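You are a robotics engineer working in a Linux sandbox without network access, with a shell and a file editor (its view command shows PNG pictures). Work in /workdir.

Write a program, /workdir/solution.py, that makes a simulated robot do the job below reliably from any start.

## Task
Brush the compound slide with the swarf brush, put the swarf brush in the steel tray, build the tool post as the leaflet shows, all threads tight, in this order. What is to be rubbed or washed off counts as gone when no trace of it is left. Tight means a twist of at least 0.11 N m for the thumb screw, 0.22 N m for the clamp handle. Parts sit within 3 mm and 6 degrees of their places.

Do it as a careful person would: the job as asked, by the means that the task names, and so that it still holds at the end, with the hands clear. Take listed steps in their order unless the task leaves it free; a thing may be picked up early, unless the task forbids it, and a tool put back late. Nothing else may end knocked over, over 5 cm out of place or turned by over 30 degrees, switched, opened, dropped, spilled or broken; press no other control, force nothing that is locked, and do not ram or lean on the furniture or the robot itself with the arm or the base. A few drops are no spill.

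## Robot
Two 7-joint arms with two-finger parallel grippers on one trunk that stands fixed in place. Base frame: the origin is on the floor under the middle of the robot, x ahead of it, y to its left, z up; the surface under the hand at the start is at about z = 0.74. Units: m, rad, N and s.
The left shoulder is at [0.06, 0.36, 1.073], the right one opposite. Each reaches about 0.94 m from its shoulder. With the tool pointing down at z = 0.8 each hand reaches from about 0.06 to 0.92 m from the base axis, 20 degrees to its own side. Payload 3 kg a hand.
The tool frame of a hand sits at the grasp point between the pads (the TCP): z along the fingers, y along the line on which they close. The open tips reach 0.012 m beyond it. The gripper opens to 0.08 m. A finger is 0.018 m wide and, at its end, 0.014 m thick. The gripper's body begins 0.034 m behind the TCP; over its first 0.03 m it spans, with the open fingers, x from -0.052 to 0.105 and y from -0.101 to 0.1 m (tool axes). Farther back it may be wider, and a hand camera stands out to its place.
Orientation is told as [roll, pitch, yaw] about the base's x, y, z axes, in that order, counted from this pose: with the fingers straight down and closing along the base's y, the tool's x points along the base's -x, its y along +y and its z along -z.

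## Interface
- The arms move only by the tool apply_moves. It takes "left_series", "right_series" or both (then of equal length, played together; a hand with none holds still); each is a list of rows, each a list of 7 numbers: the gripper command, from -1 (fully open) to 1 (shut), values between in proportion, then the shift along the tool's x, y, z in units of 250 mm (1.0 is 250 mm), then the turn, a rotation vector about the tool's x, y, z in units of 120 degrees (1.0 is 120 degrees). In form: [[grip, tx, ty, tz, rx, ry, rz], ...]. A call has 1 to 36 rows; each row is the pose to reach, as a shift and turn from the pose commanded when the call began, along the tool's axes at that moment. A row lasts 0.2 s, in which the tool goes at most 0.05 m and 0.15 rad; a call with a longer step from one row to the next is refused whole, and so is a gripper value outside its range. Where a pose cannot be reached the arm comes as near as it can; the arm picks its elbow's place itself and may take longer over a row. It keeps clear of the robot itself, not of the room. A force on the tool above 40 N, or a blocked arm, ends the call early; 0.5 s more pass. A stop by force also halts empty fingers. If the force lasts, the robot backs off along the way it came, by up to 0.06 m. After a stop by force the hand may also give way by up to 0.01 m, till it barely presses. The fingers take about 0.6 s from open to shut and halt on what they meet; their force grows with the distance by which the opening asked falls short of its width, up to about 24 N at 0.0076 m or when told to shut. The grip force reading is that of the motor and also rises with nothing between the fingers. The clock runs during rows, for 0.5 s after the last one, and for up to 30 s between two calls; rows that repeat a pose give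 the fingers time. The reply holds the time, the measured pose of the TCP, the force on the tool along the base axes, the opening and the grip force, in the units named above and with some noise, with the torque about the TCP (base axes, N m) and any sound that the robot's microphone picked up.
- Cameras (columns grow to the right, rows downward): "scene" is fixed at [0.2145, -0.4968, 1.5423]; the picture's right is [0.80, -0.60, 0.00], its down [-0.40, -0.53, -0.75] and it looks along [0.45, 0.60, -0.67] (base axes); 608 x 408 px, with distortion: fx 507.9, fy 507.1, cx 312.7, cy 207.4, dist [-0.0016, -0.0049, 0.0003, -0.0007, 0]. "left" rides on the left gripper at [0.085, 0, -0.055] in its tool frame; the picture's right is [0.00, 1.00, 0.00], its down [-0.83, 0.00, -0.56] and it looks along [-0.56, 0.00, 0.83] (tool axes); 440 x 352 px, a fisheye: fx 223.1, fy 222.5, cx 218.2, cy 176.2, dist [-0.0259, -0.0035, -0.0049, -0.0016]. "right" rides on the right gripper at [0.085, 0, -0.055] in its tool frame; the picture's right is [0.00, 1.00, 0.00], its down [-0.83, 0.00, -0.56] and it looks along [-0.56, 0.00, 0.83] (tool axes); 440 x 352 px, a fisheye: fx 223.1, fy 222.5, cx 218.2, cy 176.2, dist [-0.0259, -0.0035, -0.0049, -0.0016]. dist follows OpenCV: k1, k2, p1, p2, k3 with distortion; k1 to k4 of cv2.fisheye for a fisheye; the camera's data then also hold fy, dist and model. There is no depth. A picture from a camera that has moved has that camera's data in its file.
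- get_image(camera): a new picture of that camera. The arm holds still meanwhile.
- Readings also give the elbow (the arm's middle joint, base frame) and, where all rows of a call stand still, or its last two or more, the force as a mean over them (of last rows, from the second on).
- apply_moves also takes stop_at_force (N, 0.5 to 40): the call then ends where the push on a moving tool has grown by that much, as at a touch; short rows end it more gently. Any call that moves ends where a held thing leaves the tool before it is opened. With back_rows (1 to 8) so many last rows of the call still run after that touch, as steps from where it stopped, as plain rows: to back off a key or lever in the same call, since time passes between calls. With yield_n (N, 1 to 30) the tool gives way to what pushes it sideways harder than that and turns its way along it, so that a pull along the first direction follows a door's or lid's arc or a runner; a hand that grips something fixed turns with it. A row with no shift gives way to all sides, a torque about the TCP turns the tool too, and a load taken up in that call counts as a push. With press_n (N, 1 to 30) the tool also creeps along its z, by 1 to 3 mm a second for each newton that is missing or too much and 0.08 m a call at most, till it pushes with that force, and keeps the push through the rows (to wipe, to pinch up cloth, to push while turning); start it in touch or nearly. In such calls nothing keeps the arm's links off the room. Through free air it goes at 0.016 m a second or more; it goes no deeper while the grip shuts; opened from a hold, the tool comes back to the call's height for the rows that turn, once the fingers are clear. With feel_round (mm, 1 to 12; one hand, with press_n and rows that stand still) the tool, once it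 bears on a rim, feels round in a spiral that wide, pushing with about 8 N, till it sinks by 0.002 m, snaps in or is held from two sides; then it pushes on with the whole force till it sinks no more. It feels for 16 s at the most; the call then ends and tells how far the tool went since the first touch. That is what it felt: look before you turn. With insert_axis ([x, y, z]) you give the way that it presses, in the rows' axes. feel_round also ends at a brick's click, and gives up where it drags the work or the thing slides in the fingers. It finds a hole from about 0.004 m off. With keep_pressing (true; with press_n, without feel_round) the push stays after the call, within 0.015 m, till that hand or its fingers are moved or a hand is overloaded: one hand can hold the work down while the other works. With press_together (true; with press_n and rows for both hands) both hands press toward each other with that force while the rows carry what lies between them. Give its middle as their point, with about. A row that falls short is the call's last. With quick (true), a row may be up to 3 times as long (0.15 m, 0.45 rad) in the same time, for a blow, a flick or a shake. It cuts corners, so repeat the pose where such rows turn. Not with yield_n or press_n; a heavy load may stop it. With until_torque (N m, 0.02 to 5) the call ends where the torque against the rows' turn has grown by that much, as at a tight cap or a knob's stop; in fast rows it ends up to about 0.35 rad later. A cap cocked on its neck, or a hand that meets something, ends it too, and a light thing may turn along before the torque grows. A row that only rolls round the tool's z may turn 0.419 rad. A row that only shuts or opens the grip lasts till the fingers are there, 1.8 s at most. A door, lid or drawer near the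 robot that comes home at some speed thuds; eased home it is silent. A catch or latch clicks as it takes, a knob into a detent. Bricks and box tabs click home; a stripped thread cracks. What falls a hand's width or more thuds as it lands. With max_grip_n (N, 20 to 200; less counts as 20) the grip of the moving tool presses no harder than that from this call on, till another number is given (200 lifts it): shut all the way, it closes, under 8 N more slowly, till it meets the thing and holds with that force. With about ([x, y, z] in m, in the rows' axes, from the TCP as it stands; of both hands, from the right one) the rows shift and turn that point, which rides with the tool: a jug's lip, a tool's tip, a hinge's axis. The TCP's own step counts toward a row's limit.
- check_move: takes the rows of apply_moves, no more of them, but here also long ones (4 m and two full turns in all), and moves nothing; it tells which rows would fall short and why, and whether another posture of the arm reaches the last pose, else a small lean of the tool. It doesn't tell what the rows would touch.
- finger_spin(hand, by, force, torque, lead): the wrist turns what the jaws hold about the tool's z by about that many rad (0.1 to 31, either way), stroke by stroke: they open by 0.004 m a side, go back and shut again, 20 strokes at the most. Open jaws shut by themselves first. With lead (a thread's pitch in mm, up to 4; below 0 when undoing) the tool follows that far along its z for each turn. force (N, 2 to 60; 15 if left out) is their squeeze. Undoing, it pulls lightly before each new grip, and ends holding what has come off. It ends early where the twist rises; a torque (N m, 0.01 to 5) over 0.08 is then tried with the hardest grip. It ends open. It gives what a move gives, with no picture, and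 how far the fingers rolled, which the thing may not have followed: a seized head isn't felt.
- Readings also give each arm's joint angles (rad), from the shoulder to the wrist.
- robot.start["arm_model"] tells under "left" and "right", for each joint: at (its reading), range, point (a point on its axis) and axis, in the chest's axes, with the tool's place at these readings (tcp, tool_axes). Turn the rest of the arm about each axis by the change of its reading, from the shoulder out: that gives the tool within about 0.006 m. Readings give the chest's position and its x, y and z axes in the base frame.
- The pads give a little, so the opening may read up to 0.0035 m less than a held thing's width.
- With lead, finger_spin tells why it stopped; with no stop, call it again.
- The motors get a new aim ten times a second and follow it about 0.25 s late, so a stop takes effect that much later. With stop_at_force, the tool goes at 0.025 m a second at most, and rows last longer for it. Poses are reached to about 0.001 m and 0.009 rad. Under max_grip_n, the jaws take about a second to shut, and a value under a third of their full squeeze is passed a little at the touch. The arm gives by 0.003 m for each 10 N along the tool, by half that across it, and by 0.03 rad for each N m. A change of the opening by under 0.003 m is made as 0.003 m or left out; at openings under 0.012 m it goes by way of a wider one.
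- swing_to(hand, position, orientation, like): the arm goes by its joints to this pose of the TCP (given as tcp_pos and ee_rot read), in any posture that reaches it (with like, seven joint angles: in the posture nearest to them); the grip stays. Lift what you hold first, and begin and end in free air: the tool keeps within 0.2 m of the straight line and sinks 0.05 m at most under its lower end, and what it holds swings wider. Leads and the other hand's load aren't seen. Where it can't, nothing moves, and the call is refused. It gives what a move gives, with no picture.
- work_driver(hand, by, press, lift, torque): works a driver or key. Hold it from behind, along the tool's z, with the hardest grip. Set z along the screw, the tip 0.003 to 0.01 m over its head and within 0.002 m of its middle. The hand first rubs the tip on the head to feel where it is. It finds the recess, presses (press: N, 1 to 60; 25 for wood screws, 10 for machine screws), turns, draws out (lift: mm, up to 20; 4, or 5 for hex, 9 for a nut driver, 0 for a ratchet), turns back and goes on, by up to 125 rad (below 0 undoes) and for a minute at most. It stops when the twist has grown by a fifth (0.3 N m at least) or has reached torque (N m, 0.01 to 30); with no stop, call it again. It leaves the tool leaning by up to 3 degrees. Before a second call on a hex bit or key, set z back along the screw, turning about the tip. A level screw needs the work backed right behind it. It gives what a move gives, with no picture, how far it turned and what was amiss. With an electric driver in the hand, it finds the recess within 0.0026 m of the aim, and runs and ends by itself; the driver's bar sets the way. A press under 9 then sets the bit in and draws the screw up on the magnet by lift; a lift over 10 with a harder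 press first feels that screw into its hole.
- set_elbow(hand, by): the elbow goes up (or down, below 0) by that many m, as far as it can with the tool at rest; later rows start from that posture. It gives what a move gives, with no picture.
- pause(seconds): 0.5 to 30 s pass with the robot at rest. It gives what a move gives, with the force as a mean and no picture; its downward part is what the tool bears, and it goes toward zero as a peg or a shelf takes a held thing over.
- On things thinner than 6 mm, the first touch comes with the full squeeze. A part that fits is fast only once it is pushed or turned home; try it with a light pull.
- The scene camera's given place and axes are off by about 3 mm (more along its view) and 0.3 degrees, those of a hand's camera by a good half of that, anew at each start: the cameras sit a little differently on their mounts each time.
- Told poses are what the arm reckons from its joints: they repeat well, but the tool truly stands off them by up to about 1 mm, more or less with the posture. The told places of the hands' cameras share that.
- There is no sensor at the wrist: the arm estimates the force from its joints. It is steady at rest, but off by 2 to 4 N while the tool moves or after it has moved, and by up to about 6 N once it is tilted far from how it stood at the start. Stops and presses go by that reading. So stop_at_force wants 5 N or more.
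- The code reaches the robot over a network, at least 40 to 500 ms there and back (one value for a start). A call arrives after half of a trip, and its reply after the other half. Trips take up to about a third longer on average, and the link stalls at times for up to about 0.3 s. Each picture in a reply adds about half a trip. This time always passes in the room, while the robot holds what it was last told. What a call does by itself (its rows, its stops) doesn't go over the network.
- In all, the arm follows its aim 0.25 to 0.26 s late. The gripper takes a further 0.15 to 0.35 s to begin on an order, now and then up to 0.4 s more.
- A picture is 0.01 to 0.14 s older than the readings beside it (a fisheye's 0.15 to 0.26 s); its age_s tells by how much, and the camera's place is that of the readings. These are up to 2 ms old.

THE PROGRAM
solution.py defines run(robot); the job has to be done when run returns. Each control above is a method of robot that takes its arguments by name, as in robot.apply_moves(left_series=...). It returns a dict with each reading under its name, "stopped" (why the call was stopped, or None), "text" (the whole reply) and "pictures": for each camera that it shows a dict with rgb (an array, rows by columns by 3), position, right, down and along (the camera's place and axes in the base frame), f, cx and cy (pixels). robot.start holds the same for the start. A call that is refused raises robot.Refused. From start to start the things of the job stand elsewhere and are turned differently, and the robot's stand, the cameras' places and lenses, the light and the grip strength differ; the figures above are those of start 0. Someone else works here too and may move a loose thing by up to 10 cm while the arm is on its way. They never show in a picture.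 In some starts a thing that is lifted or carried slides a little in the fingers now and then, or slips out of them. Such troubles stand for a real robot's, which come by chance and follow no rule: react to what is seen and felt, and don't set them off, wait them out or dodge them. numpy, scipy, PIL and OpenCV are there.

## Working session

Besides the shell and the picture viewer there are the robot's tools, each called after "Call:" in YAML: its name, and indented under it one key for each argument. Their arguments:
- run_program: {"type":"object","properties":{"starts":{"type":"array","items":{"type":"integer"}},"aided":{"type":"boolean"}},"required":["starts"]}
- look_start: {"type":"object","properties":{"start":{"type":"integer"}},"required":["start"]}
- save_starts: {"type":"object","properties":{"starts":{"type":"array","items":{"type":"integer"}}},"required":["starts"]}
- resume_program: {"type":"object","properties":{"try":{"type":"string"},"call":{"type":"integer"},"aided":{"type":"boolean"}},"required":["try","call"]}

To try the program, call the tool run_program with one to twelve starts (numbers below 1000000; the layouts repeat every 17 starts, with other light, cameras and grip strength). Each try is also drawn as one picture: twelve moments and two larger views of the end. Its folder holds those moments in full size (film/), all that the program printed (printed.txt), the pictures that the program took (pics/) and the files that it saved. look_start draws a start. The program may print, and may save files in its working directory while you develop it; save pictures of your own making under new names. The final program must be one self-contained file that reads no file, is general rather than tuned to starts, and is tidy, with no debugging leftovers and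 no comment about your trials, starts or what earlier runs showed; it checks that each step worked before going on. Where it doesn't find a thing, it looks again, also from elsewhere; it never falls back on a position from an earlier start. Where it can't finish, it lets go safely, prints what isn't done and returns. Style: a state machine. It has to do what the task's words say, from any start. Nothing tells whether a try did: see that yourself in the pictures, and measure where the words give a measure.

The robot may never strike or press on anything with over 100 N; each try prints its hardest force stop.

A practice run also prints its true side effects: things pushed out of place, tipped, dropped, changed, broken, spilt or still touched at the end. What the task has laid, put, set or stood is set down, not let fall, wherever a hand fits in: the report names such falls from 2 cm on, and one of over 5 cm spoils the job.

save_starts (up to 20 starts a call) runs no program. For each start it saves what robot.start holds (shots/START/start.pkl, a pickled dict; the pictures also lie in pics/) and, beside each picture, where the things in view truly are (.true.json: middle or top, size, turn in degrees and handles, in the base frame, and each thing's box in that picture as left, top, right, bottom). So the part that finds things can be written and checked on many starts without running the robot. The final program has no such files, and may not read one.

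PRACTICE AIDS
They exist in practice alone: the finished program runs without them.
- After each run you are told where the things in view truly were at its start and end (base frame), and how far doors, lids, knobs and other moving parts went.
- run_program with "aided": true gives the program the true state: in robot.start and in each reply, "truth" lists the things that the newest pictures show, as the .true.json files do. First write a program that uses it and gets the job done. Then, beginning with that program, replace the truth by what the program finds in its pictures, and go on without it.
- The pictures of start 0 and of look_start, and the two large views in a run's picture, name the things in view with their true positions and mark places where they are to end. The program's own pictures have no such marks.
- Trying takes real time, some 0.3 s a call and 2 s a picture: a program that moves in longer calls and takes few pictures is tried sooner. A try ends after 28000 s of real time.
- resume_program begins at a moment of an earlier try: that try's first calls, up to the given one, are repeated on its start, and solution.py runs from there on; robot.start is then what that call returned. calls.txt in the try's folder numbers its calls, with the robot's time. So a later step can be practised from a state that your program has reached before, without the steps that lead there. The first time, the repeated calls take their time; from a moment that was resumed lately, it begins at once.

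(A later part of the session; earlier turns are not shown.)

```bash
cd /workdir; cat src/k_work.py
```

```text
# ---------------------------------------------------------------- taking, placing and turning

DOWN = turn('y', 180)
SURVEY_LANES = {'left': (260, 130, 0), 'right': (-390, -260, -130)}
PITCH = 1.5
# Where else to try when a part lands on a rim: along the line of sight, which is less sure, and across it.
PECKS = np.array(sorted(((1.7 * (x + y % 2 / 2), 1.45 * y) for x in range(-4, 5) for y in range(-2, 3)),
                        key=lambda at: np.hypot(at[0], 1.6 * at[1]))[1:31])


class Worker:
    """Works on the bench with one arm at a time, while the other one waits aside."""

    def __init__(self, robot):
        self.arms = [Arm(robot, 'left'), Arm(robot, 'right')]
        self.out, self.bench = list(self.arms), None

    def park(self, arm):
        if arm in self.out:
            terrain = self.bench.terrain(arm.load) if self.bench else Terrain(arm.pose[:3, 3], [])
            arm.travel(shift(470, 500 if arm.side == 'left' else -500, 1060) @ DOWN, terrain, 60)
            self.out.remove(arm)

    def use(self, arm):
        for other in self.arms:
            if other is not arm:
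                self.park(other)
        self.out = [arm]

    def look(self, arm):
        view = arm.view()
        view.expect(self.bench.scene())
        return view

    def look_from(self, arm, pose):
        """A view from this pose, or from one higher up and nearer the shoulder where that is needed."""
        inward, terrain = unit((arm.chain.points[0] - pose[:3, 3]) * (1, 1, 0)), self.bench.terrain()
        poses = np.array([arm.raised(shift(*inward * way) @ pose, terrain) for way in range(0, 200, 20)])
        arm.travel(poses[np.argmin(arm.chain.solve(poses)[1] + 0.25 * np.arange(len(poses)))], terrain, 60)
        return self.look(arm)

    def look_around(self, aside):
        """Views of the whole bench from its near and from its far side, with their lanes shifted aside."""
        views = []
        for arm in sorted(self.arms, key=lambda arm: arm not in self.out):
            self.use(arm)
            arm.set_opening(WIDE_OPEN)
            lanes = SURVEY_LANES[arm.side]
            poses = [shift(-85, y + aside, 135) @ DOWN for y in lanes]
            poses += [shift(17, y + aside, 130) @ turn('y', -15) @ turn('z', 180) @ DOWN for y in lanes[::-1]]
            views += [self.look_from(arm, self.bench.board.pose @ pose) for pose in poses]
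        return views

    def look_over(self, arm, hand):
        """Views of what is before the hand at this pose: from above on either side, and from close by."""
        side = np.sign(dot(hand[:3, 1], arm.pose[:3, 3] - hand[:3, 3]) + 1e-9)
        poses = [shift(z=80) @ hand @ shift(y=80 * way) for way in (side, -side)]
        return [self.look_from(arm, pose) for pose in poses + [shift(z=25) @ hand @ shift(z=-BACK_OFF)]]

    def locate(self, thing, views):
        if not confirm(self.bench, thing, views):
            raise Setback(f'the {thing.kind.name} is no longer where it was')

    def take(self, thing, route):
        """Look at the thing closely, grip it and lift it clear; returns the arm that holds it."""
        pick = route.pick(thing)
        self.use(pick.arm)
        pick.arm.set_opening(max(pick.opening, 40))
        self.locate(thing, self.look_over(pick.arm, pick.hand))
        pick = route.pick(thing)
        arm = pick.arm
        self.reach(arm, pick.hand, pick.opening)
        self.grip(arm, pick.width, thing.kind)
        missed = point_in(inv(arm.pose), pick.hand[:3, 3]) * (1, 0, 1)
        arm.load, arm.width = thing, pick.width
        arm.hold = arm.grasped = shift(*missed) @ pick.hold
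        arm.move(shift(z=12) @ arm.pose, arm.raised(arm.pose, route.terrain, 20), stride=12)
        self.feel_load(arm)
        return arm

    def reach(self, arm, hand, opening):
        """Bring the opened fingers in along their length."""
        self.use(arm)
        before, terrain = hand @ shift(z=-BACK_OFF), self.bench.terrain()
        arm.set_opening(opening)
        arm.travel(arm.raised(before, terrain), terrain, 20)
        arm.move(before, stride=20)
        arm.feel(hand, 3, TOUCH + 2)
        trace('reached', arm.stopped or '', point_in(inv(arm.pose), hand[:3, 3]))
        if norm((arm.pose - hand)[:3, 3]) > 2.5:
            raise Setback('the fingers do not get round the thing')

    def grip(self, arm, width, kind):
        opened = arm.asked
        arm.set_opening(0)
        trace('grip', kind.name, arm.opening, 'for', width, arm.force)
        if not width - 3.5 < arm.opening < width + 0.3:
            arm.set_opening(max(opened, arm.opening + 6))
            raise Setback(f'the {kind.name} is not between the fingers as meant')

    @staticmethod
    def feel_load(arm):
        if abs(arm.opening + 1 - arm.width) > 4:
            raise Setback(f'the {arm.load.kind.name} has slipped in the fingers')

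    def check_load(self, arm):
        """Make sure that the load is still held, and see how; returns the view."""
        self.feel_load(arm)
        view = self.look(arm)
        check_hold(self.bench, arm, view)
        return view

    def carry(self, arm, route):
        """Bring the load over the place where it is best put, and make sure of both; returns the drop."""
        def hand():
            return shift(*drop.place.anchor.pose[:3, :3] @ drop.place.aside) @ drop.pose @ inv(arm.hold)

        drop = route.drop(arm)
        for _ in range(3):
            planned = hand()
            arm.travel(arm.raised(planned, route.terrain), route.terrain, 20)
            view = self.check_load(arm)
            if drop.place.anchor is not self.bench.board:
                self.locate(drop.place.anchor, [view])
            change = step_between(planned, hand())
            if norm(change[:3]) < 3 and norm(change[3:]) < 0.08:
                break
            drop = route.drop(arm)
        return drop

    def bring(self, thing, goal, doubt):
        """Take a thing over its goal, by way of stops if need be; returns the arm that holds it and the drop."""
        for _ in range(4):
            terrain = self.bench.terrain(thing)
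            route = Route(thing.kind, goal, self.bench.stops(thing, terrain), terrain, self.arms, doubt)
            arm = next((arm for arm in self.arms if arm.load is thing), None) or self.take(thing, route)
            drop = self.carry(arm, route)
            if drop.place is goal:
                return arm, drop
            self.set_down(arm, drop)
        raise Setback(f'no hold is found to bring the {thing.kind.name} to its place')

    def lower(self, arm, drop):
        """Let the load down until it bears at its place, feeling for the way in where it catches above that."""
        place, goal = drop.place, drop.pose @ inv(arm.hold)
        start, free = shift(*place.anchor.pose[:3, :3] @ place.aside) @ goal, max(place.catches, default=8) + 7
        arm.move(shift(z=max(arm.pose[2, 3] - goal[2, 3], free)) @ start, shift(z=free + 12) @ start, shift(z=free) @ start)
        if any(place.aside):
            self.slide_in(arm, shift(z=2.5) @ start, shift(z=2.5) @ goal)
        across = unit(goal[:3, 1] * (1, 1, 0))
        shifts = iter([shift(*aside) for aside in PECKS @ [np.cross(across, UP), across]])
        twirls = iter([twirled(np.eye(4), drop.pose[:3, 3], way * angle) for angle in (2, 4, 6, 8) for way in (1, -1)])
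        aim, jams = goal, 0
        while (height := self.sink(arm, aim, place.catches)) > drop.lift + (3.5 if place.catches else 15):
            rims = [catch for catch in place.catches if abs(height - catch) < 3 or height > catch == place.catches[0]]
            if rims:
                changes = twirls if place.keyed and rims[0] == place.catches[-1] else shifts
                aim = self.peck(arm, (change @ goal for change in changes), height)
            elif place.catches and (jams := jams + 1) < 3:
                arm.feel(shift(z=max(height - 8, -2)) @ aim, 0.7, 2 * TOUCH)
                trace('pushed', (arm.pose - aim)[:3, 3], arm.force)
            else:
                raise Setback(f'the {arm.load.kind.name} does not go down to its place')
        if place.catches:
            self.check_load(arm)
            if norm(arm.load.place - drop.pose[:3, 3]) > drop.lift + 7 or angle_between(arm.load.pose[:3, 2], drop.pose[:3, 2]) > 20:
                raise Setback(f'the {arm.load.kind.name} has given way in the fingers')

    @staticmethod
    def slide_in(arm, start, end):
        arm.feel(start, 4)
        arm.feel(end, 1.5)
        trace('slid in', arm.stopped, (arm.pose - end)[:3, 3], arm.force)
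        if norm((arm.pose - end)[:3, 3]) > 2.5:
            raise Setback(f'the {arm.load.kind.name} does not go into its slot')

    @staticmethod
    def sink(arm, aim, catches):
        """Go down, slowest past the catches, until the load bears or is past the aim; returns the height over that."""
        heights = [arm.pose[2, 3] - aim[2, 3]]
        while heights[-1] > -4:
            heights.append(heights[-1] - (0.7 if any(-3 < heights[-1] - catch < 5 for catch in (*catches, 0)) else 2.2))
        arm.play([shift(z=height) @ aim for height in heights + heights[-1:]], stop_at_force=TOUCH)
        trace('sank', (arm.stopped or 'free')[:18], (arm.pose - aim)[:3, 3], arm.force, arm.opening)
        return arm.pose[2, 3] - aim[2, 3]

    @staticmethod
    def peck(arm, aims, height):
        """Try the aims gently in turn, from a rim at this height; returns the first at which the load goes in."""
        for aim in aims:
            arm.follow([shift(z=3) @ arm.pose] * 2 + [shift(z=height + 2) @ aim] * 3)
            free = arm.play([shift(z=height - depth) @ aim for depth in (0, 1.2, 2.4, 2.4, 2.4)], stop_at_force=TOUCH)
            trace('peck', (arm.pose - aim)[:3, 3] - height * UP, arm.force, free)
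            if free and arm.pose[2, 3] - aim[2, 3] < height - 1.6:
                return aim
        raise Setback(f'the {arm.load.kind.name} does not find its way in')

    @staticmethod
    def let_go(arm, opening):
        arm.set_opening(opening)
        arm.load = None
        arm.move(arm.pose @ shift(z=-BACK_OFF), stride=10, slack=10)

    def set_down(self, arm, drop):
        thing = arm.load
        self.lower(arm, drop)
        self.let_go(arm, drop.opening)
        thing.pose = drop.pose

    def put_away(self, arm, doubt):
        """Set the load down at a stop, or, if it is not held as it should be, by touch on a bare spot."""
        thing, terrain = arm.load, self.bench.terrain(arm.load)
        arm.move(arm.raised(arm.pose, terrain, 10), stride=10, slack=30)
        stops = self.bench.stops(thing, terrain)
        try:
            self.feel_load(arm)
            self.set_down(arm, self.carry(arm, Route(thing.kind, stops[0], stops[1:], terrain, self.arms, doubt)))
        except Setback:
            spots = apply(self.bench.board.pose, self.bench.bare_spots(terrain))
            spot = min(spots, key=lambda spot: norm(spot - arm.chain.points[0]))
            hand = shift(*spot) @ turn('z', heading(arm.pose @ DOWN)) @ DOWN
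            arm.travel(arm.raised(hand, terrain, 60), terrain, 20)
            arm.feel(hand, 2.5)
            self.let_go(arm, arm.opening + 12)

    def look_at_swarf(self, arm, vantage, terrain):
        slide = self.bench.the(SLIDE)
        arm.travel(arm.raised(slide.pose @ vantage, terrain), terrain, 60)
        view = self.check_load(arm)
        self.locate(slide, [view])
        view.expect(self.bench.scene())
        return swarf_grain(slide, view)

    @staticmethod
    def sweep(arm, drop, deeper):
        """One bout of strokes to and fro over the swarf."""
        slide, terrain = drop.place.anchor, drop.route.terrain
        middle = shift(z=drop.lift - deeper) @ drop.local @ inv(arm.hold)
        arm.travel(arm.raised(slide.pose @ middle, terrain), terrain, 20)
        arm.move(slide.pose @ middle, stride=10, slack=10)
        arm.move(*[slide.pose @ shift(*corner) @ middle for corner in [*STROKES, (0, 0)]], stride=16, slack=10)
        arm.move(shift(z=40) @ arm.pose, stride=16, slack=20)

    @staticmethod
    def twirl(arm, middle, angle, pitch=0.0):
        """Turn the hand clockwise about the vertical through a point, sinking by the pitch for each turn."""
        angles = np.linspace(0, angle, int(abs(angle) // (20 if arm.pose[2, 2] < -0.9999 else 8)) + 2)[1:]
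        arm.follow([shift(z=-pitch * part / 360) @ twirled(arm.pose, middle, -part) for part in [*angles, angle, angle]])

    def plan_grip(self, part, doubt, threaded=False):
        """How to take a part that is fitted, and how far it can be turned then."""
        grasps = grasps_of(part.kind)
        upright = (grasps.poses[:, 2, 2] < -0.78) & (grasps.widths == grasps.widths[0])
        grasps = Grasps(grasps.poses[upright], grasps.widths[upright], grasps.costs[upright])
        table = Table(Place(part, symmetries(part.kind) if not threaded else SPINS, threaded=threaded), grasps, self.bench.terrain(part), self.arms)
        costs = table.costs + (grasps.costs + doubt(*table.costs.shape[:2]))[..., None]
        costs += [[[2 * (arm not in self.out)]] for arm in self.arms]
        cost, index = cheapest(costs[..., :1 if part.kind is HANDLE else None])
        if np.isinf(cost):
            raise Setback(f'no way is found to turn the {part.kind.name}')
        opening = np.roll(table.openings[index[1]], -index[2])[:table.runs[index] + 1].min()
        trace('plan stroke', self.arms[index[0]].side, cost, 'tilt', angle_between(table.hands[index[1:]][:3, 2], -UP), 'run', 15 * table.runs[index], 'opening', opening, grasps.poses[index[1]][:3, 3], heading(grasps.poses[index[1]]))
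        pick = Pick(self.arms[index[0]], table.hands[index[1:]], opening, inv(grasps.poses[index[1]]), grasps.widths[0])
        return pick, 15 * table.runs[index]

    def stroke(self, pick, part, run):
        """Grip, turn the part on and open again; returns the twist that the fingers bore at the end."""
        arm = pick.arm
        self.grip(arm, pick.width, part.kind)
        self.twirl(arm, part.place, run, PITCH)
        bearing, force = arm.torque[2], arm.force
        arm.set_opening(pick.opening)
        trace('stroke', part.kind.name, run, 'twist', bearing - arm.torque[2], 'torque', bearing, 'force', force - arm.force)
        part.pose = twirled(part.pose, part.place, -run)
        return bearing - arm.torque[2]

    def swing_back(self, pick, part, run):
        """Return the open fingers round a round part to where their stroke begins."""
        angles = np.linspace(run, 0, int(run // (20 if pick.hand[2, 2] < -0.9999 else 8)) + 2)[1:]
        pick.arm.follow([twirled(pick.hand, part.place, -angle) for angle in [*angles, 0, 0]])
```

```bash
cd /workdir; cat src/l_job.py
```

```text
# ---------------------------------------------------------------- the job

class State(Enum):
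    ORIENT = auto()
    SURVEY = auto()
    SECURE = auto()
    BRUSH = auto()
    STOW = auto()
    FIT = auto()
    SCREW_DOWN = auto()
    SQUARE = auto()
    CLAMP = auto()
    INSPECT = auto()
    RECOVER = auto()
    FINISH = auto()
    DONE = auto()


class Job(Worker):
    """The state machine: each state's method does its step, checks it and names the next state."""
    TRIES, BOUTS, CLEAN = 6, 8, 0.25

    def __init__(self, robot):
        super().__init__(robot)
        self.robot = robot
        self.brushed = self.stowed = False
        self.tight, self.secured, self.turned = set(), set(), Counter()
        self.setbacks, self.chance = Counter(), np.random.default_rng(0)
        self.surveys = self.squarings = 0
        self.swarf = self.vantage = self.unproven = None
        self.faults = []

    def run(self):
        state = State.ORIENT
        while state is not State.DONE:
            try:
                enter(self, state)
                state = getattr(self, state.name.lower())()
            except Setback as setback:
                print(f'{state.name.lower()}: {setback}')
                trace('SETBACK', setback)
                self.setbacks[self.stage()] += 1
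                state = State.RECOVER if self.tries() <= self.TRIES + 1 else State.DONE
        self.report()

    def stage(self):
        return self.brushed, self.stowed, len(self.secured), len(self.tight), self.bench and self.open_seat()

    def tries(self):
        return self.setbacks[self.stage()]

    def doubt(self, *shape):
        """Chance costs, so that what has failed is not tried in just the same way again."""
        return self.chance.uniform(0, min(self.tries(), 2), shape)

    def open_seat(self):
        """The first seat whose part is missing or loose."""
        return next((seat for seat in SEATS if seat not in self.bench.fitted or seat.twist and seat not in self.tight), None)

    def leaning(self):
        """The screws that lie against an edge, off which they may slip and roll away."""
        tilts = {screw: angle_between(screw.pose[:3, 2], UP) for screw in self.bench.spare(SCREW)}
        return [screw for screw, tilt in tilts.items()
                if screw not in self.secured and min(abs(tilt - rest) for rest in SCREW.rests) > 5]

    def due(self):
        seat = self.open_seat()
        if self.leaning():
            return State.SECURE
        if not self.brushed:
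            return State.BRUSH
        if not self.stowed:
            return State.STOW
        if not seat:
            return State.INSPECT
        if seat in self.bench.fitted:
            return State.CLAMP if seat.kind is HANDLE else State.SCREW_DOWN
        if seat.kind is WASHER and abs(self.bench.skew()) > 2 and self.squarings < 3:
            return State.SQUARE
        return State.FIT

    def prove(self, views):
        """Count the part that was last put in as fitted only if the views show it in its seat."""
        seat, part = self.unproven
        left = max(1 - self.turned[seat] / seat.turns, 0) if seat.twist else 0
        seated = shift(z=seat.short * left) @ self.bench.seat_pose(seat)
        self.bench.fitted.pop(seat, None)
        if check_seat(self.bench, part, on_stand(part.kind, seated, views)[0] if part.kind is HANDLE else seated, views):
            self.bench.fitted[seat] = part
            self.unproven = self.unproven if seat.twist else None
        return seat in self.bench.fitted

    def prove_from(self, arm):
        seat, part = self.unproven
        views = [self.look_from(arm, arm.pose)]
        if seat in self.bench.fitted:
            self.locate(self.bench.the(TURRET), views)
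        if not self.prove(views):
            raise Setback(f'the {part.kind.name} does not sit in its place')

    def orient(self):
        if self.tries():
            for arm in self.arms:
                self.park(arm)
        self.bench = find_bench([arm.view(None if self.tries() else self.robot.start['pictures'][arm.side]) for arm in self.arms])
        return State.SURVEY

    def survey(self):
        views = self.look_around((0, 45, -45)[self.surveys % 3])
        if not self.surveys:
            calibrate(self.bench, views, self.arms)
        if self.unproven:
            seat, part = self.unproven
            nearest = nearest_views(views, part.place, 4)
            confirm(self.bench, self.bench.the(seat.carrier), nearest)
            if not self.prove(nearest):
                self.unproven, self.turned[seat] = None, 0
        find_things(self.bench, views, self.arms)
        for arm in self.arms:
            arm.offset = shift(*arm.pads)
        self.surveys += 1
        return self.due()

    def secure(self):
        screw = self.leaning()[0]
        holes = self.bench.stands(screw)
        if holes and self.tries() < 3:
            self.set_down(*self.bring(screw, holes[0], self.doubt))
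        self.secured.add(screw)
        return self.due()

    def brush(self):
        """Sweep until two looks in a row find no swarf, going deeper while that does not help."""
        brush, slide = self.bench.the(BRUSH), self.bench.the(SLIDE)
        arm, drop = self.bring(brush, self.bench.sweep(self.bench.terrain(brush)), self.doubt)
        terrain = drop.route.terrain
        if self.swarf is None:
            points = apply(slide.pose, SWARF + [(x, y, 0.5) for x in ticks(40, 12) for y in ticks(34, 12)])
            self.vantage = inv(slide.pose) @ arm.vantage(points, terrain)
            self.swarf = self.look_at_swarf(arm, self.vantage, terrain)
        left, deeper = [1.0], 0
        while max(left[-2:]) > self.CLEAN:
            if len(left) > self.BOUTS:
                raise Setback('some swarf does not come off')
            drop = drop.route.drop(arm)
            if drop.place is not drop.route.goal:
                raise Setback('the swarf brush has turned in the fingers')
            self.sweep(arm, drop, deeper)
            left.append(swarf_left(self.swarf, self.look_at_swarf(arm, self.vantage, terrain)))
            if left[-1] > max(left[-2] - 0.3, self.CLEAN):
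                deeper = min(deeper + 3, DEEPEST)
        self.brushed = True
        return self.due()

    def stow(self):
        brush = self.bench.the(BRUSH)
        arm, drop = self.bring(brush, self.bench.tray_place(), self.doubt)
        self.set_down(arm, drop)
        self.locate(brush, [self.look_from(arm, shift(z=70) @ arm.pose)])
        if not self.bench.in_tray(brush):
            raise Setback('the swarf brush does not lie in the tray')
        self.stowed = True
        return self.due()

    def fit(self):
        seat = self.open_seat()
        parts = self.bench.spare(seat.kind)
        if not parts:
            raise Setback(f'no {seat.kind.name} is found')
        part = parts[self.tries() // 2 % len(parts)]
        arm, drop = self.bring(part, self.bench.goal(seat), self.doubt)
        self.lower(arm, drop)
        self.unproven = seat, part
        if drop.run:
            self.twirl(arm, drop.pose[:3, 3], drop.run, PITCH)
            self.turned[seat] += drop.run / 360
        self.let_go(arm, drop.opening)
        self.prove_from(arm)
        return self.due()

    def screw_down(self):
        """Turn a screw in until it has all its turns and resists, or the fingers must be slipping on it."""
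        seat, screw = self.unproven
        screw.pose = shift(z=self.bench.seat_pose(seat)[2, 3] + 2 - screw.place[2]) @ screw.pose
        pick, run = self.plan_grip(screw, self.doubt, threaded=True)
        self.reach(pick.arm, pick.hand, pick.opening)
        twists = []
        while True:
            twists.append(self.stroke(pick, screw, run))
            self.turned[seat] += run / 360
            beyond = self.turned[seat] - seat.turns
            if beyond > 2 or beyond > 0.2 and sum(twists[-2:]) > 2 * seat.twist:
                break
            self.swing_back(pick, screw, run)
        self.let_go(pick.arm, pick.opening)
        self.prove_from(pick.arm)
        self.tight.add(seat)
        self.unproven = None
        return self.due()

    def square(self):
        """Turn the turret back to the middle of its play on the pin, from which the screws have dragged it."""
        self.squarings += 1
        turret = self.bench.the(TURRET)
        pick, _ = self.plan_grip(turret, self.doubt)
        self.reach(pick.arm, pick.hand, pick.opening)
        self.grip(pick.arm, pick.width, TURRET)
        skew = self.bench.skew()
        self.twirl(pick.arm, turret.place, skew - 1)
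        self.bench.move(turret, twirled(turret.pose, turret.place, -skew))
        self.let_go(pick.arm, pick.opening)
        self.locate(turret, [self.look_from(pick.arm, pick.arm.pose)])
        trace('skew', skew, '->', self.bench.skew())
        return self.due()

    def clamp(self):
        seat, handle = self.unproven
        twists = []
        while len(twists) < 12 and (len(twists) < 3 or min(twists[-3:]) < 0.15):
            pick, run = self.plan_grip(handle, self.doubt, threaded=True)
            self.reach(pick.arm, pick.hand, pick.opening)
            twists.append(self.stroke(pick, handle, run))
            self.turned[seat] += run / 360
            self.let_go(pick.arm, pick.opening)
            meant = handle.pose
            self.prove_from(pick.arm)
            trace('lever lag', heading(inv(meant) @ handle.pose), 'turned', self.turned[seat], 'skew', self.bench.skew())
        self.tight.add(seat)
        self.unproven = None
        return self.due()

    def inspect(self):
        """See that the later steps have left the earlier parts in their places."""
        arm, turret = self.out[0], self.bench.the(TURRET)
        arm.set_opening(WIDE_OPEN)
        views = [self.look_from(arm, shift(*turret.place + (-30, way, 110)) @ turn('z', way / 2) @ DOWN) for way in (70, 0, -70)]
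        self.locate(turret, views)
        trace('skew', self.bench.skew())
        if abs(self.bench.skew()) > 6:
            self.faults.append('the tool turret sits askew')
        for seat, part in self.bench.fitted.items():
            if seat.carrier is TURRET and not check_seat(self.bench, part, self.bench.seat_pose(seat), views):
                self.faults.append(f'a {part.kind.name} has shifted')
        return State.FINISH

    def recover(self):
        """Empty the hands and take them off the work."""
        for arm in self.out:
            arm.rest()
            holding = arm.asked == 0 and arm.opening > 1
            if holding and arm.load and arm.load not in (self.unproven or ()):
                self.put_away(arm, self.doubt)
            elif holding:
                self.let_go(arm, arm.opening + 5)
            elif self.bench:
                arm.load = None
                arm.feel(arm.pose @ shift(z=-BACK_OFF), 5, 15)
        if self.tries() >= self.TRIES:
            return State.FINISH
        return State.SURVEY if self.bench else State.ORIENT

    def finish(self):
        for arm in self.arms:
            self.park(arm)
        return State.DONE

    def report(self):
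        fitted = self.bench.fitted if self.bench else {}
        undone = ['brush the compound slide'] * (not self.brushed) + ['put the swarf brush in the tray'] * (not self.stowed)
        undone += [f'fit a {seat.kind.name}' for seat in SEATS if seat not in fitted]
        undone += [f'tighten a {seat.kind.name}' for seat in SEATS if seat.twist and seat not in self.tight]
        print('Not done: ' + '; '.join(undone + self.faults) if undone or self.faults else 'The job is done.')


def run(robot):
    Job(robot).run()
```

```bash
cd /workdir; cat src/g_arm.py src/i_bench.py
```

```text
# ---------------------------------------------------------------- the arms

TOUCH = 6.5


def pose_of(position, axes):
    pose = shift(*np.array(position) * 1000)
    pose[:3, :3] = Rotation.from_matrix(np.transpose(axes)).as_matrix()
    return pose


class Chain:
    """An arm's joints, to tell beforehand what it reaches and where its wrist will be."""

    def __init__(self, model, chest):
        self.at, (self.low, self.high) = np.array(model['at']), np.array(model['range']).T
        self.points = apply(chest, np.array(model['point']) * 1000)
        self.axes = unit(np.array(model['axis'])) @ chest[:3, :3].T
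        self.tool = chest @ pose_of(model['tcp'], model['tool_axes'])

    def forward(self, joints):
        """For each row of joint angles: the tool's pose, and the points and axes of the joints."""
        turned, moved, points, axes = np.tile(np.eye(3), (len(joints), 1, 1)), 0, [], []
        for point, axis, angle in zip(self.points, self.axes, (joints - self.at).T[:, :, None, None]):
            points.append(turned @ point + moved)
            axes.append(turned @ axis)
            cross = np.cross(np.eye(3), axis)
            turned = turned @ (np.eye(3) + np.sin(angle) * cross + (1 - np.cos(angle)) * (cross @ cross))
            moved = points[-1] - turned @ point
        poses = np.tile(np.eye(4), (len(joints), 1, 1))
        poses[:, :3, :3], poses[:, :3, 3] = turned, moved
        return poses @ self.tool, np.stack(points, 1), np.stack(axes, 1)

    def solve(self, poses):
        """Joint angles with the elbow up for each pose, and their strain: 0 at ease, infinite out of reach."""
        def bearing(vectors):
            return np.arctan2(vectors[..., 1], vectors[..., 0])

        joints = np.tile(self.at * (1, 0, 0, 0, 0, 0, 1) + (0, 0.8, 0, 1.3, 0, 1.0, 0), (len(poses), 1))
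        swing = bearing(poses[:, :3, 3] - self.points[0]) - bearing(self.tool[:3, 3] - self.points[0])
        roll = bearing(poses[:, :2, 0] + poses[:, 1::-1, 1] * (-1, 1)) - bearing(self.tool[:3, 0])
        joints[:, 0] += swing * self.axes[0, 2]
        joints[:, 6] += (roll - swing) * self.axes[6, 2]
        for elbow_play in [0] * 6 + [0.4] * 8:
            reached, points, axes = self.forward(joints)
            turning = np.cross(reached[:, :3, :3], poses[:, :3, :3], axis=1).sum(2) / 2
            error, play = np.c_[(poses - reached)[:, :3, 3] / 300, turning], np.array([1, 1, elbow_play, 1, 1, 1, 1])
            slopes = np.dstack([np.cross(axes, reached[:, None, :3, 3] - points) / 300, axes]) * play[:, None]
            stiffness = slopes @ np.swapaxes(slopes, 1, 2) + 3e-4 * np.eye(7)
            step = np.linalg.solve(stiffness, slopes @ error[..., None])[..., 0] * play
            joints += step / np.maximum(np.abs(step).max(1, keepdims=True) / 0.5, 1)
            joints[:, 3] = np.maximum(joints[:, 3], 0.58)
        middle = (self.low[6] + self.high[6]) / 2
        joints[:, 6] = (joints[:, 6] - middle + np.pi) % (2 * np.pi) + middle - np.pi
        room = np.minimum(joints - self.low, self.high - joints).min(1)
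        strain = np.maximum(0.6 - room, 0) * 1.5 + np.maximum(0.95 - joints[:, 3], 0) * 5
        return joints, np.where((norm(error) < 0.002) & (room > 0.15), strain, np.inf)

    def wrist_points(self, joints):
        """Points round the underside of the wrist and the forearm."""
        _, points, axes = self.forward(joints)
        elbow, wrist, flange = points[:, 3], points[:, 4], points[:, 6]
        behind = flange + axes[:, 6] * dot(wrist - flange, axes[:, 6])[:, None]
        middles = np.stack([behind, wrist, 0.75 * wrist + 0.25 * elbow, (wrist + elbow) / 2], 1)
        shell = np.vstack([-UP] + [circle(1, 0.55) * np.sin(slope) - UP * np.cos(slope) for slope in (0.6, 1.1)])
        return (middles[:, :, None] + 62 * shell).reshape(len(joints), -1, 3)


def between(start, end, stride):
    """Poses after start up to end, at most a stride and a slight turn apart."""
    step = step_between(start, end)
    count = int(max(norm(step[:3]) / stride, norm(step[3:]) / 0.12)) + 1
    return [nudged(start, step * (i + 1) / count) for i in range(count)]


class Arm:
    """One arm with its readings, its camera and the thing that it holds."""
    TRUST = 0.3

    def __init__(self, robot, side):
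        self.robot, self.side, start = robot, side, robot.start
        self.chain = Chain(start['arm_model'][side], pose_of(start['chest position'], start['chest axes']))
        self.lens = Lens(start['pictures'][side])
        self.offset, self.pads = np.eye(4), np.zeros(3)
        self.load = self.grasped = self.hold = self.width = self.aim = None
        self.read(start)
        self.asked = min(self.opening, WIDE_OPEN)
        self.mount = inv(self.told) @ self.view(start['pictures'][side]).told

    def read(self, reply):
        position, angles, self.joints, self.force, self.torque, opening = (
            np.array(reply[f'{self.side}_{name}'])
            for name in ('tcp_pos', 'ee_rot', 'joint angles', 'force', 'wrist_torque', 'opening'))
        self.told = pose_of(position, (Rotation.from_euler('xyz', angles).as_matrix() * (-1, 1, -1)).T)
        self.opening, self.stopped, self.text = float(opening) * 1000, reply['stopped'], reply['text']
        if self.aim is None or self.stopped or 'is now the measured' in self.text or 'out of reach' in self.text:
            self.aim = self.told
        if self.load:
            self.load.pose = self.pose @ self.hold

    @property
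    def pose(self):
        """Where the fingers truly are."""
        return self.told @ self.offset

    def view(self, picture=None):
        picture = picture or self.robot.get_image(camera=self.side)['pictures'][self.side]
        return View(picture, self.lens, Thing(hand_kind(self.opening), self.pose))

    def play(self, poses, **options):
        """Go through the poses, one to a row; tell whether nothing stopped the arm.

        Rows count from the commanded pose, which is reckoned along and drawn toward the readings in free moves.
        """
        poses = list(poses)
        while poses:
            rows, start = [], self.aim
            while poses and len(rows) < 36:
                step = step_between(np.eye(4), inv(start) @ poses[0] @ inv(self.offset))
                if rows and norm(step[3:]) > 2.9:
                    break
                rows.append([1 - 2 * self.asked / WIDE_OPEN, *step[:3] / 250, *step[3:] / np.radians(120)])
                self.aim = poses.pop(0) @ inv(self.offset)
            try:
                self.read(self.robot.apply_moves(**{f'{self.side}_series': np.array(rows).tolist()}, **options))
            except self.robot.Refused as refusal:
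                self.aim = start
                raise Setback(f'a move was refused: {refusal}') from refusal
            if self.stopped:
                return False
        if not options:
            self.aim = nudged(self.aim, step_between(self.aim, self.told) * self.TRUST)
        return True

    def follow(self, poses, slack=4):
        """Go through the poses, and make sure of ending within the slack of the last."""
        if not self.play(poses) or norm((self.pose - poses[-1])[:3, 3]) > slack:
            raise Setback(f'the {self.side} arm was held up: {self.stopped or "it fell short"}')

    def path(self, corners, stride=35):
        """The poses that go straight from corner to corner and come to rest."""
        poses = [self.pose]
        for corner in corners:
            poses += between(poses[-1], corner, stride) + [corner]
        return poses[1:] + poses[-1:]

    def move(self, *corners, stride=35, slack=4):
        self.follow(self.path(corners, stride), slack)

    def feel(self, goal, stride, force=TOUCH):
        """Go slowly toward the goal, but stop at a touch; tell whether there was none."""
        return self.play(self.path([goal], stride), stop_at_force=force)

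    def rest(self, rows=3, **options):
        self.play([self.aim @ self.offset] * rows, **options)

    def set_opening(self, opening):
        self.asked = float(np.clip(opening, 0, WIDE_OPEN))
        self.rest(2)

    def points(self):
        """Points all round the hand and its load, in the tool frame."""
        points = [BODY_POINTS, finger_points(min(self.opening, self.asked), max(self.opening, self.asked))]
        if self.load:
            points.append(apply(self.hold, self.load.kind.skin[0][thinned(len(self.load.kind.skin[0]), 200)]))
        return np.vstack(points)

    def clear_heights(self, poses, terrain):
        """The height for each pose from which on hand and load pass well over everything."""
        points = apply(poses, self.points())
        return poses[..., 2, 3] + (terrain.height(points, 12) - points[..., 2]).max(-1) + 14

    def raised(self, pose, terrain, least=0):
        """The pose raised by the least given, and further if it takes that to be clear of everything."""
        return shift(z=max(self.clear_heights(pose, terrain) - pose[2, 3], least)) @ pose

    def vantage(self, points, terrain):
        """A pose, tilted as the hand is now, from which its camera sees the points well past fingers and load."""
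        middle, eye = points.mean(0), self.mount[:3, 3]
        aim = point_in(self.pose @ self.mount, 150 * UP)
        places = spread_over(range(-120, 121, 20), range(-120, 121, 20), 0, range(-90, 91, 45))
        poses = shift(*middle) @ places @ shift(*-aim) @ self.pose
        poses[:, 2, 3] = np.maximum(poses[:, 2, 3], self.clear_heights(poses, terrain))
        rays = apply(inv(poses), points) - eye
        pixels = self.lens.project(rays @ self.mount[:3, :3])
        shown = sample(self.lens.usable.astype(np.float32), pixels + 0.1 * (pixels - self.lens.centre)) > 0.99
        for shape in hand_kind(self.opening).shapes + Thing(self.load.kind, self.hold).shapes():
            near, far = replace(shape, half=shape.half + 4).span(eye, unit(rays))
            shown &= (near > far) | (far < 0)
        back = point_in(poses, eye)[:, None] - points
        for way in (10, 20, 30, 45, 60):
            passing = points + way * unit(back)
            shown &= terrain.height(passing) < passing[..., 2]
        merit = shown.mean(1) ** 6 * (150 / norm(rays) * np.sqrt(np.clip(unit(back)[..., 2], 0, 0.8))).mean(1)
        return poses[np.argmax(merit - 0.1 * self.chain.solve(poses)[1])]

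    def travel(self, goal, terrain, slack=4):
        """Up, over and down to the goal, turning the way round that the joints allow."""
        (joints,), _ = self.chain.solve(goal[None])
        shares = np.linspace(0, 1, 61)[:, None]
        path = self.chain.forward(self.joints + shares * (joints - self.joints))[0]
        path[:, :3, 3] = self.pose[:3, 3] + shares * (goal - self.pose)[:3, 3]
        path[0], path[-1] = self.pose, goal
        path[:, 2, 3] = np.maximum(path[:, 2, 3], self.clear_heights(path, terrain).max())
        steps = np.array([step_between(*pair) for pair in zip(path, path[1:])])
        rows = np.r_[0, np.maximum(norm(steps[:, :3]) / 40, norm(steps[:, 3:]) / 0.13).cumsum()]
        marks = np.interp(np.linspace(0, rows[-1], int(rows[-1]) + 2)[1:], rows, np.arange(61)).clip(0, 59.999)
        over = [nudged(path[int(mark)], steps[int(mark)] * (mark % 1)) for mark in marks]
        up, down = between(self.pose, path[0], 25), between(path[-1], goal, 30)
        self.follow(up + up[-1:] + over + over[-1:] + down + [goal] * 2, slack)


# ---------------------------------------------------------------- what is known of the bench

TIERS = ([TRAY, SLIDE, BRUSH, RED_TOOL, BLUE_TOOL], [TURRET], [HANDLE], [SLEEVE, WASHER, COLLAR, PIN] + [SCREW] * 4)
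SWARF = np.array([-63.0, 0, 0])
BRUSH_TIP, BRUSH_SLOPE, BRUSH_DIP, DEEPEST = (98, 0, -6), 30, 13, 9
STROKES = [(lane, way) for lane, way in zip((0, 0, -9, -9, 9, 9, 0, 0), (25, -25) * 4)]


@dataclass(eq=False)
class Seat:
    """Where a part belongs, in the frame of the thing that carries it, and how it gets there.

    A threaded part stops short of its seat, and takes about so many turns to reach the twist (N m) that it needs.
    """
    kind: Kind
    carrier: Kind
    pose: np.ndarray
    catches: tuple = ()
    aside: float = 0.0
    short: float = 0.0
    turns: float = 0.0
    twist: float = 0.0


SEATS = [
    Seat(PIN, SLIDE, shift(*PIN_HOLE, -2), (12.5,)),
    Seat(SLEEVE, SLIDE, shift(z=20.5), (70.5,)),
    Seat(TURRET, SLIDE, shift(z=21), (70.5, 41, 8.5)),
    Seat(RED_TOOL, TURRET, shift(-22.5, 0, -4) @ turn('z', 90), aside=-18),
    Seat(BLUE_TOOL, TURRET, shift(22.5, 0, -4) @ turn('z', -90), aside=18),
    *(Seat(SCREW, TURRET, shift(*at, 37.7), (14,), short=5, turns=4, twist=0.11) for at in SCREW_HOLES),
    Seat(WASHER, SLIDE, shift(z=44), (25.5,), short=3),
    Seat(COLLAR, SLIDE, shift(z=53), (24.5,)),
    Seat(HANDLE, SLIDE, shift(z=78), (6.5,), short=4, turns=2, twist=0.22),
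]


class Bench:
    """The board, the leaflet and the loose things; fitted holds the parts that sit in their seats."""

    def __init__(self, board, leaflet):
        self.board, self.leaflet = board, leaflet
        self.things, self.fitted = [], {}

    def the(self, kind):
        thing = next((thing for thing in self.things if thing.kind is kind), None)
        if thing is None:
            raise Setback(f'the {kind.name} is not found')
        return thing

    def spare(self, kind):
        return [thing for thing in self.things if thing.kind is kind and thing not in self.fitted.values()]

    def scene(self, *without):
        fixed = [self.board, Thing(TABLE, self.board.pose), self.leaflet]
        return fixed + [thing for thing in self.things if thing not in without]

    def terrain(self, *without):
        return Terrain(self.board.place, self.scene(*without))

    def seat_pose(self, seat):
        return self.the(seat.carrier).pose @ seat.pose

    def skew(self):
        """The angle by which the turret is turned off its place on the slide."""
        return heading(inv(self.the(SLIDE).pose) @ self.the(TURRET).pose)

    def in_tray(self, brush):
        points = apply(inv(self.the(TRAY).pose) @ brush.pose, BRUSH.skin[0])
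        return np.all(np.abs(points) < (136, 37, 26))

    def group(self, carrier):
        """A thing with all the parts that are fitted to it."""
        parts = [part for seat, part in self.fitted.items() if seat.carrier is carrier.kind]
        return [carrier] + [thing for part in parts for thing in self.group(part)]

    def whole(self, carrier):
        """A thing and the parts that are fitted to it, as one."""
        group = self.group(carrier)
        if len(group) == 1:
            return Thing(carrier.kind, carrier.pose)
        shapes = [shape.moved(inv(carrier.pose)) for thing in group for shape in thing.shapes()]
        return Thing(Kind(carrier.kind.name, shapes, 4), carrier.pose)

    def move(self, carrier, pose):
        change = pose @ inv(carrier.pose)
        for thing in self.group(carrier):
            thing.pose = change @ thing.pose

    def goal(self, seat):
        """The place for a part to be let down to, which for a threaded one is where the thread begins."""
        turns = SPINS if seat.twist else symmetries(seat.kind)
        poses = shift(z=seat.short) @ seat.pose @ turns
        return Place(self.the(seat.carrier), poses, seat.catches, aside=(seat.aside, 0, 0),
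                     keyed=seat.kind is TURRET, threaded=seat.kind is HANDLE)

    def sweep(self, terrain):
        """The place of the brush in the middle of the swarf, in each heading that keeps its strokes off all else."""
        slide, corners = self.the(SLIDE), tuple((x, y, -DEEPEST) for x, y in STROKES[2:6])
        poses = shift(*SWARF - BRUSH_DIP * UP) @ SPINS @ turn('y', BRUSH_SLOPE) @ inv(shift(*BRUSH_TIP))
        points = np.concatenate([apply(slide.pose @ shift(*corner) @ poses, BRUSH.skin[0]) for corner in corners], 1)
        clear = room_for(points + DEEPEST * UP, terrain, [7], [-BRUSH_DIP - 2]) > 0
        return Place(slide, poses[clear & (np.abs(poses[:, 0, 0]) < 0.3)], reaches=corners, then=self.tray_place())

    def tray_place(self):
        return Place(self.the(TRAY), shift(z=11) @ SPINS[::12])

    def stands(self, thing):
        """The free holes and pegs for a thing."""
        others = [other.place for other in self.things if other is not thing]
        catches = {SCREW: (15,), PIN: (7.5,), WASHER: (), HANDLE: (8,)}.get(thing.kind, (8,))
        return [Place(self.board, stand @ (SPINS if thing.kind is HANDLE else symmetries(thing.kind)), catches)
                for stand in STANDS.get(thing.kind, [])
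                if all(norm(point_in(self.board.pose, stand[:3, 3]) - other) > 24 for other in others)]

    def bare_spots(self, terrain):
        """The barest spot on either half of the board, in the board's frame."""
        spots = np.dstack([*np.mgrid[-140:141:4.0, -360:361:4.0], np.zeros((71, 181))])
        bare = np.abs(terrain.height(apply(self.board.pose, spots), 2) - self.board.place[2]) < 1
        room = 4 * ndimage.distance_transform_edt(np.pad(bare, 1))[1:-1, 1:-1]
        merit = np.minimum(room, 55) - 0.15 * np.maximum(spots[..., 0], 0) - 0.03 * np.abs(spots[..., 1])
        return [spots[half][merit[half].argmax()] for half in (spots[..., 1] > 0, spots[..., 1] < 0)]

    def clearings(self, kind, terrain):
        """Places for a thing to rest on the bare spots."""
        places = []
        for spot, rest in itertools.product(self.bare_spots(terrain), kind.rests):
            poses = SPINS @ tilted(rest) if rest % 180 == 0 else np.concatenate(SPINS[:, None] @ tilted(rest) @ SPINS[::12])
            lowest = apply(poses[0], kind.creases[:, 0])[:, 2].min()
            poses = shift(*spot - lowest * UP) @ poses
            poses = poses[room_for(apply(self.board.pose @ poses, kind.skin[0]), terrain, [7], [-1.5]) > 0]
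            if len(poses) and rest != 180:
                places.append(Place(self.board, poses, cost=1.5))
        return places

    def stops(self, thing, terrain):
        return self.stands(thing) + self.clearings(thing.kind, terrain)
```

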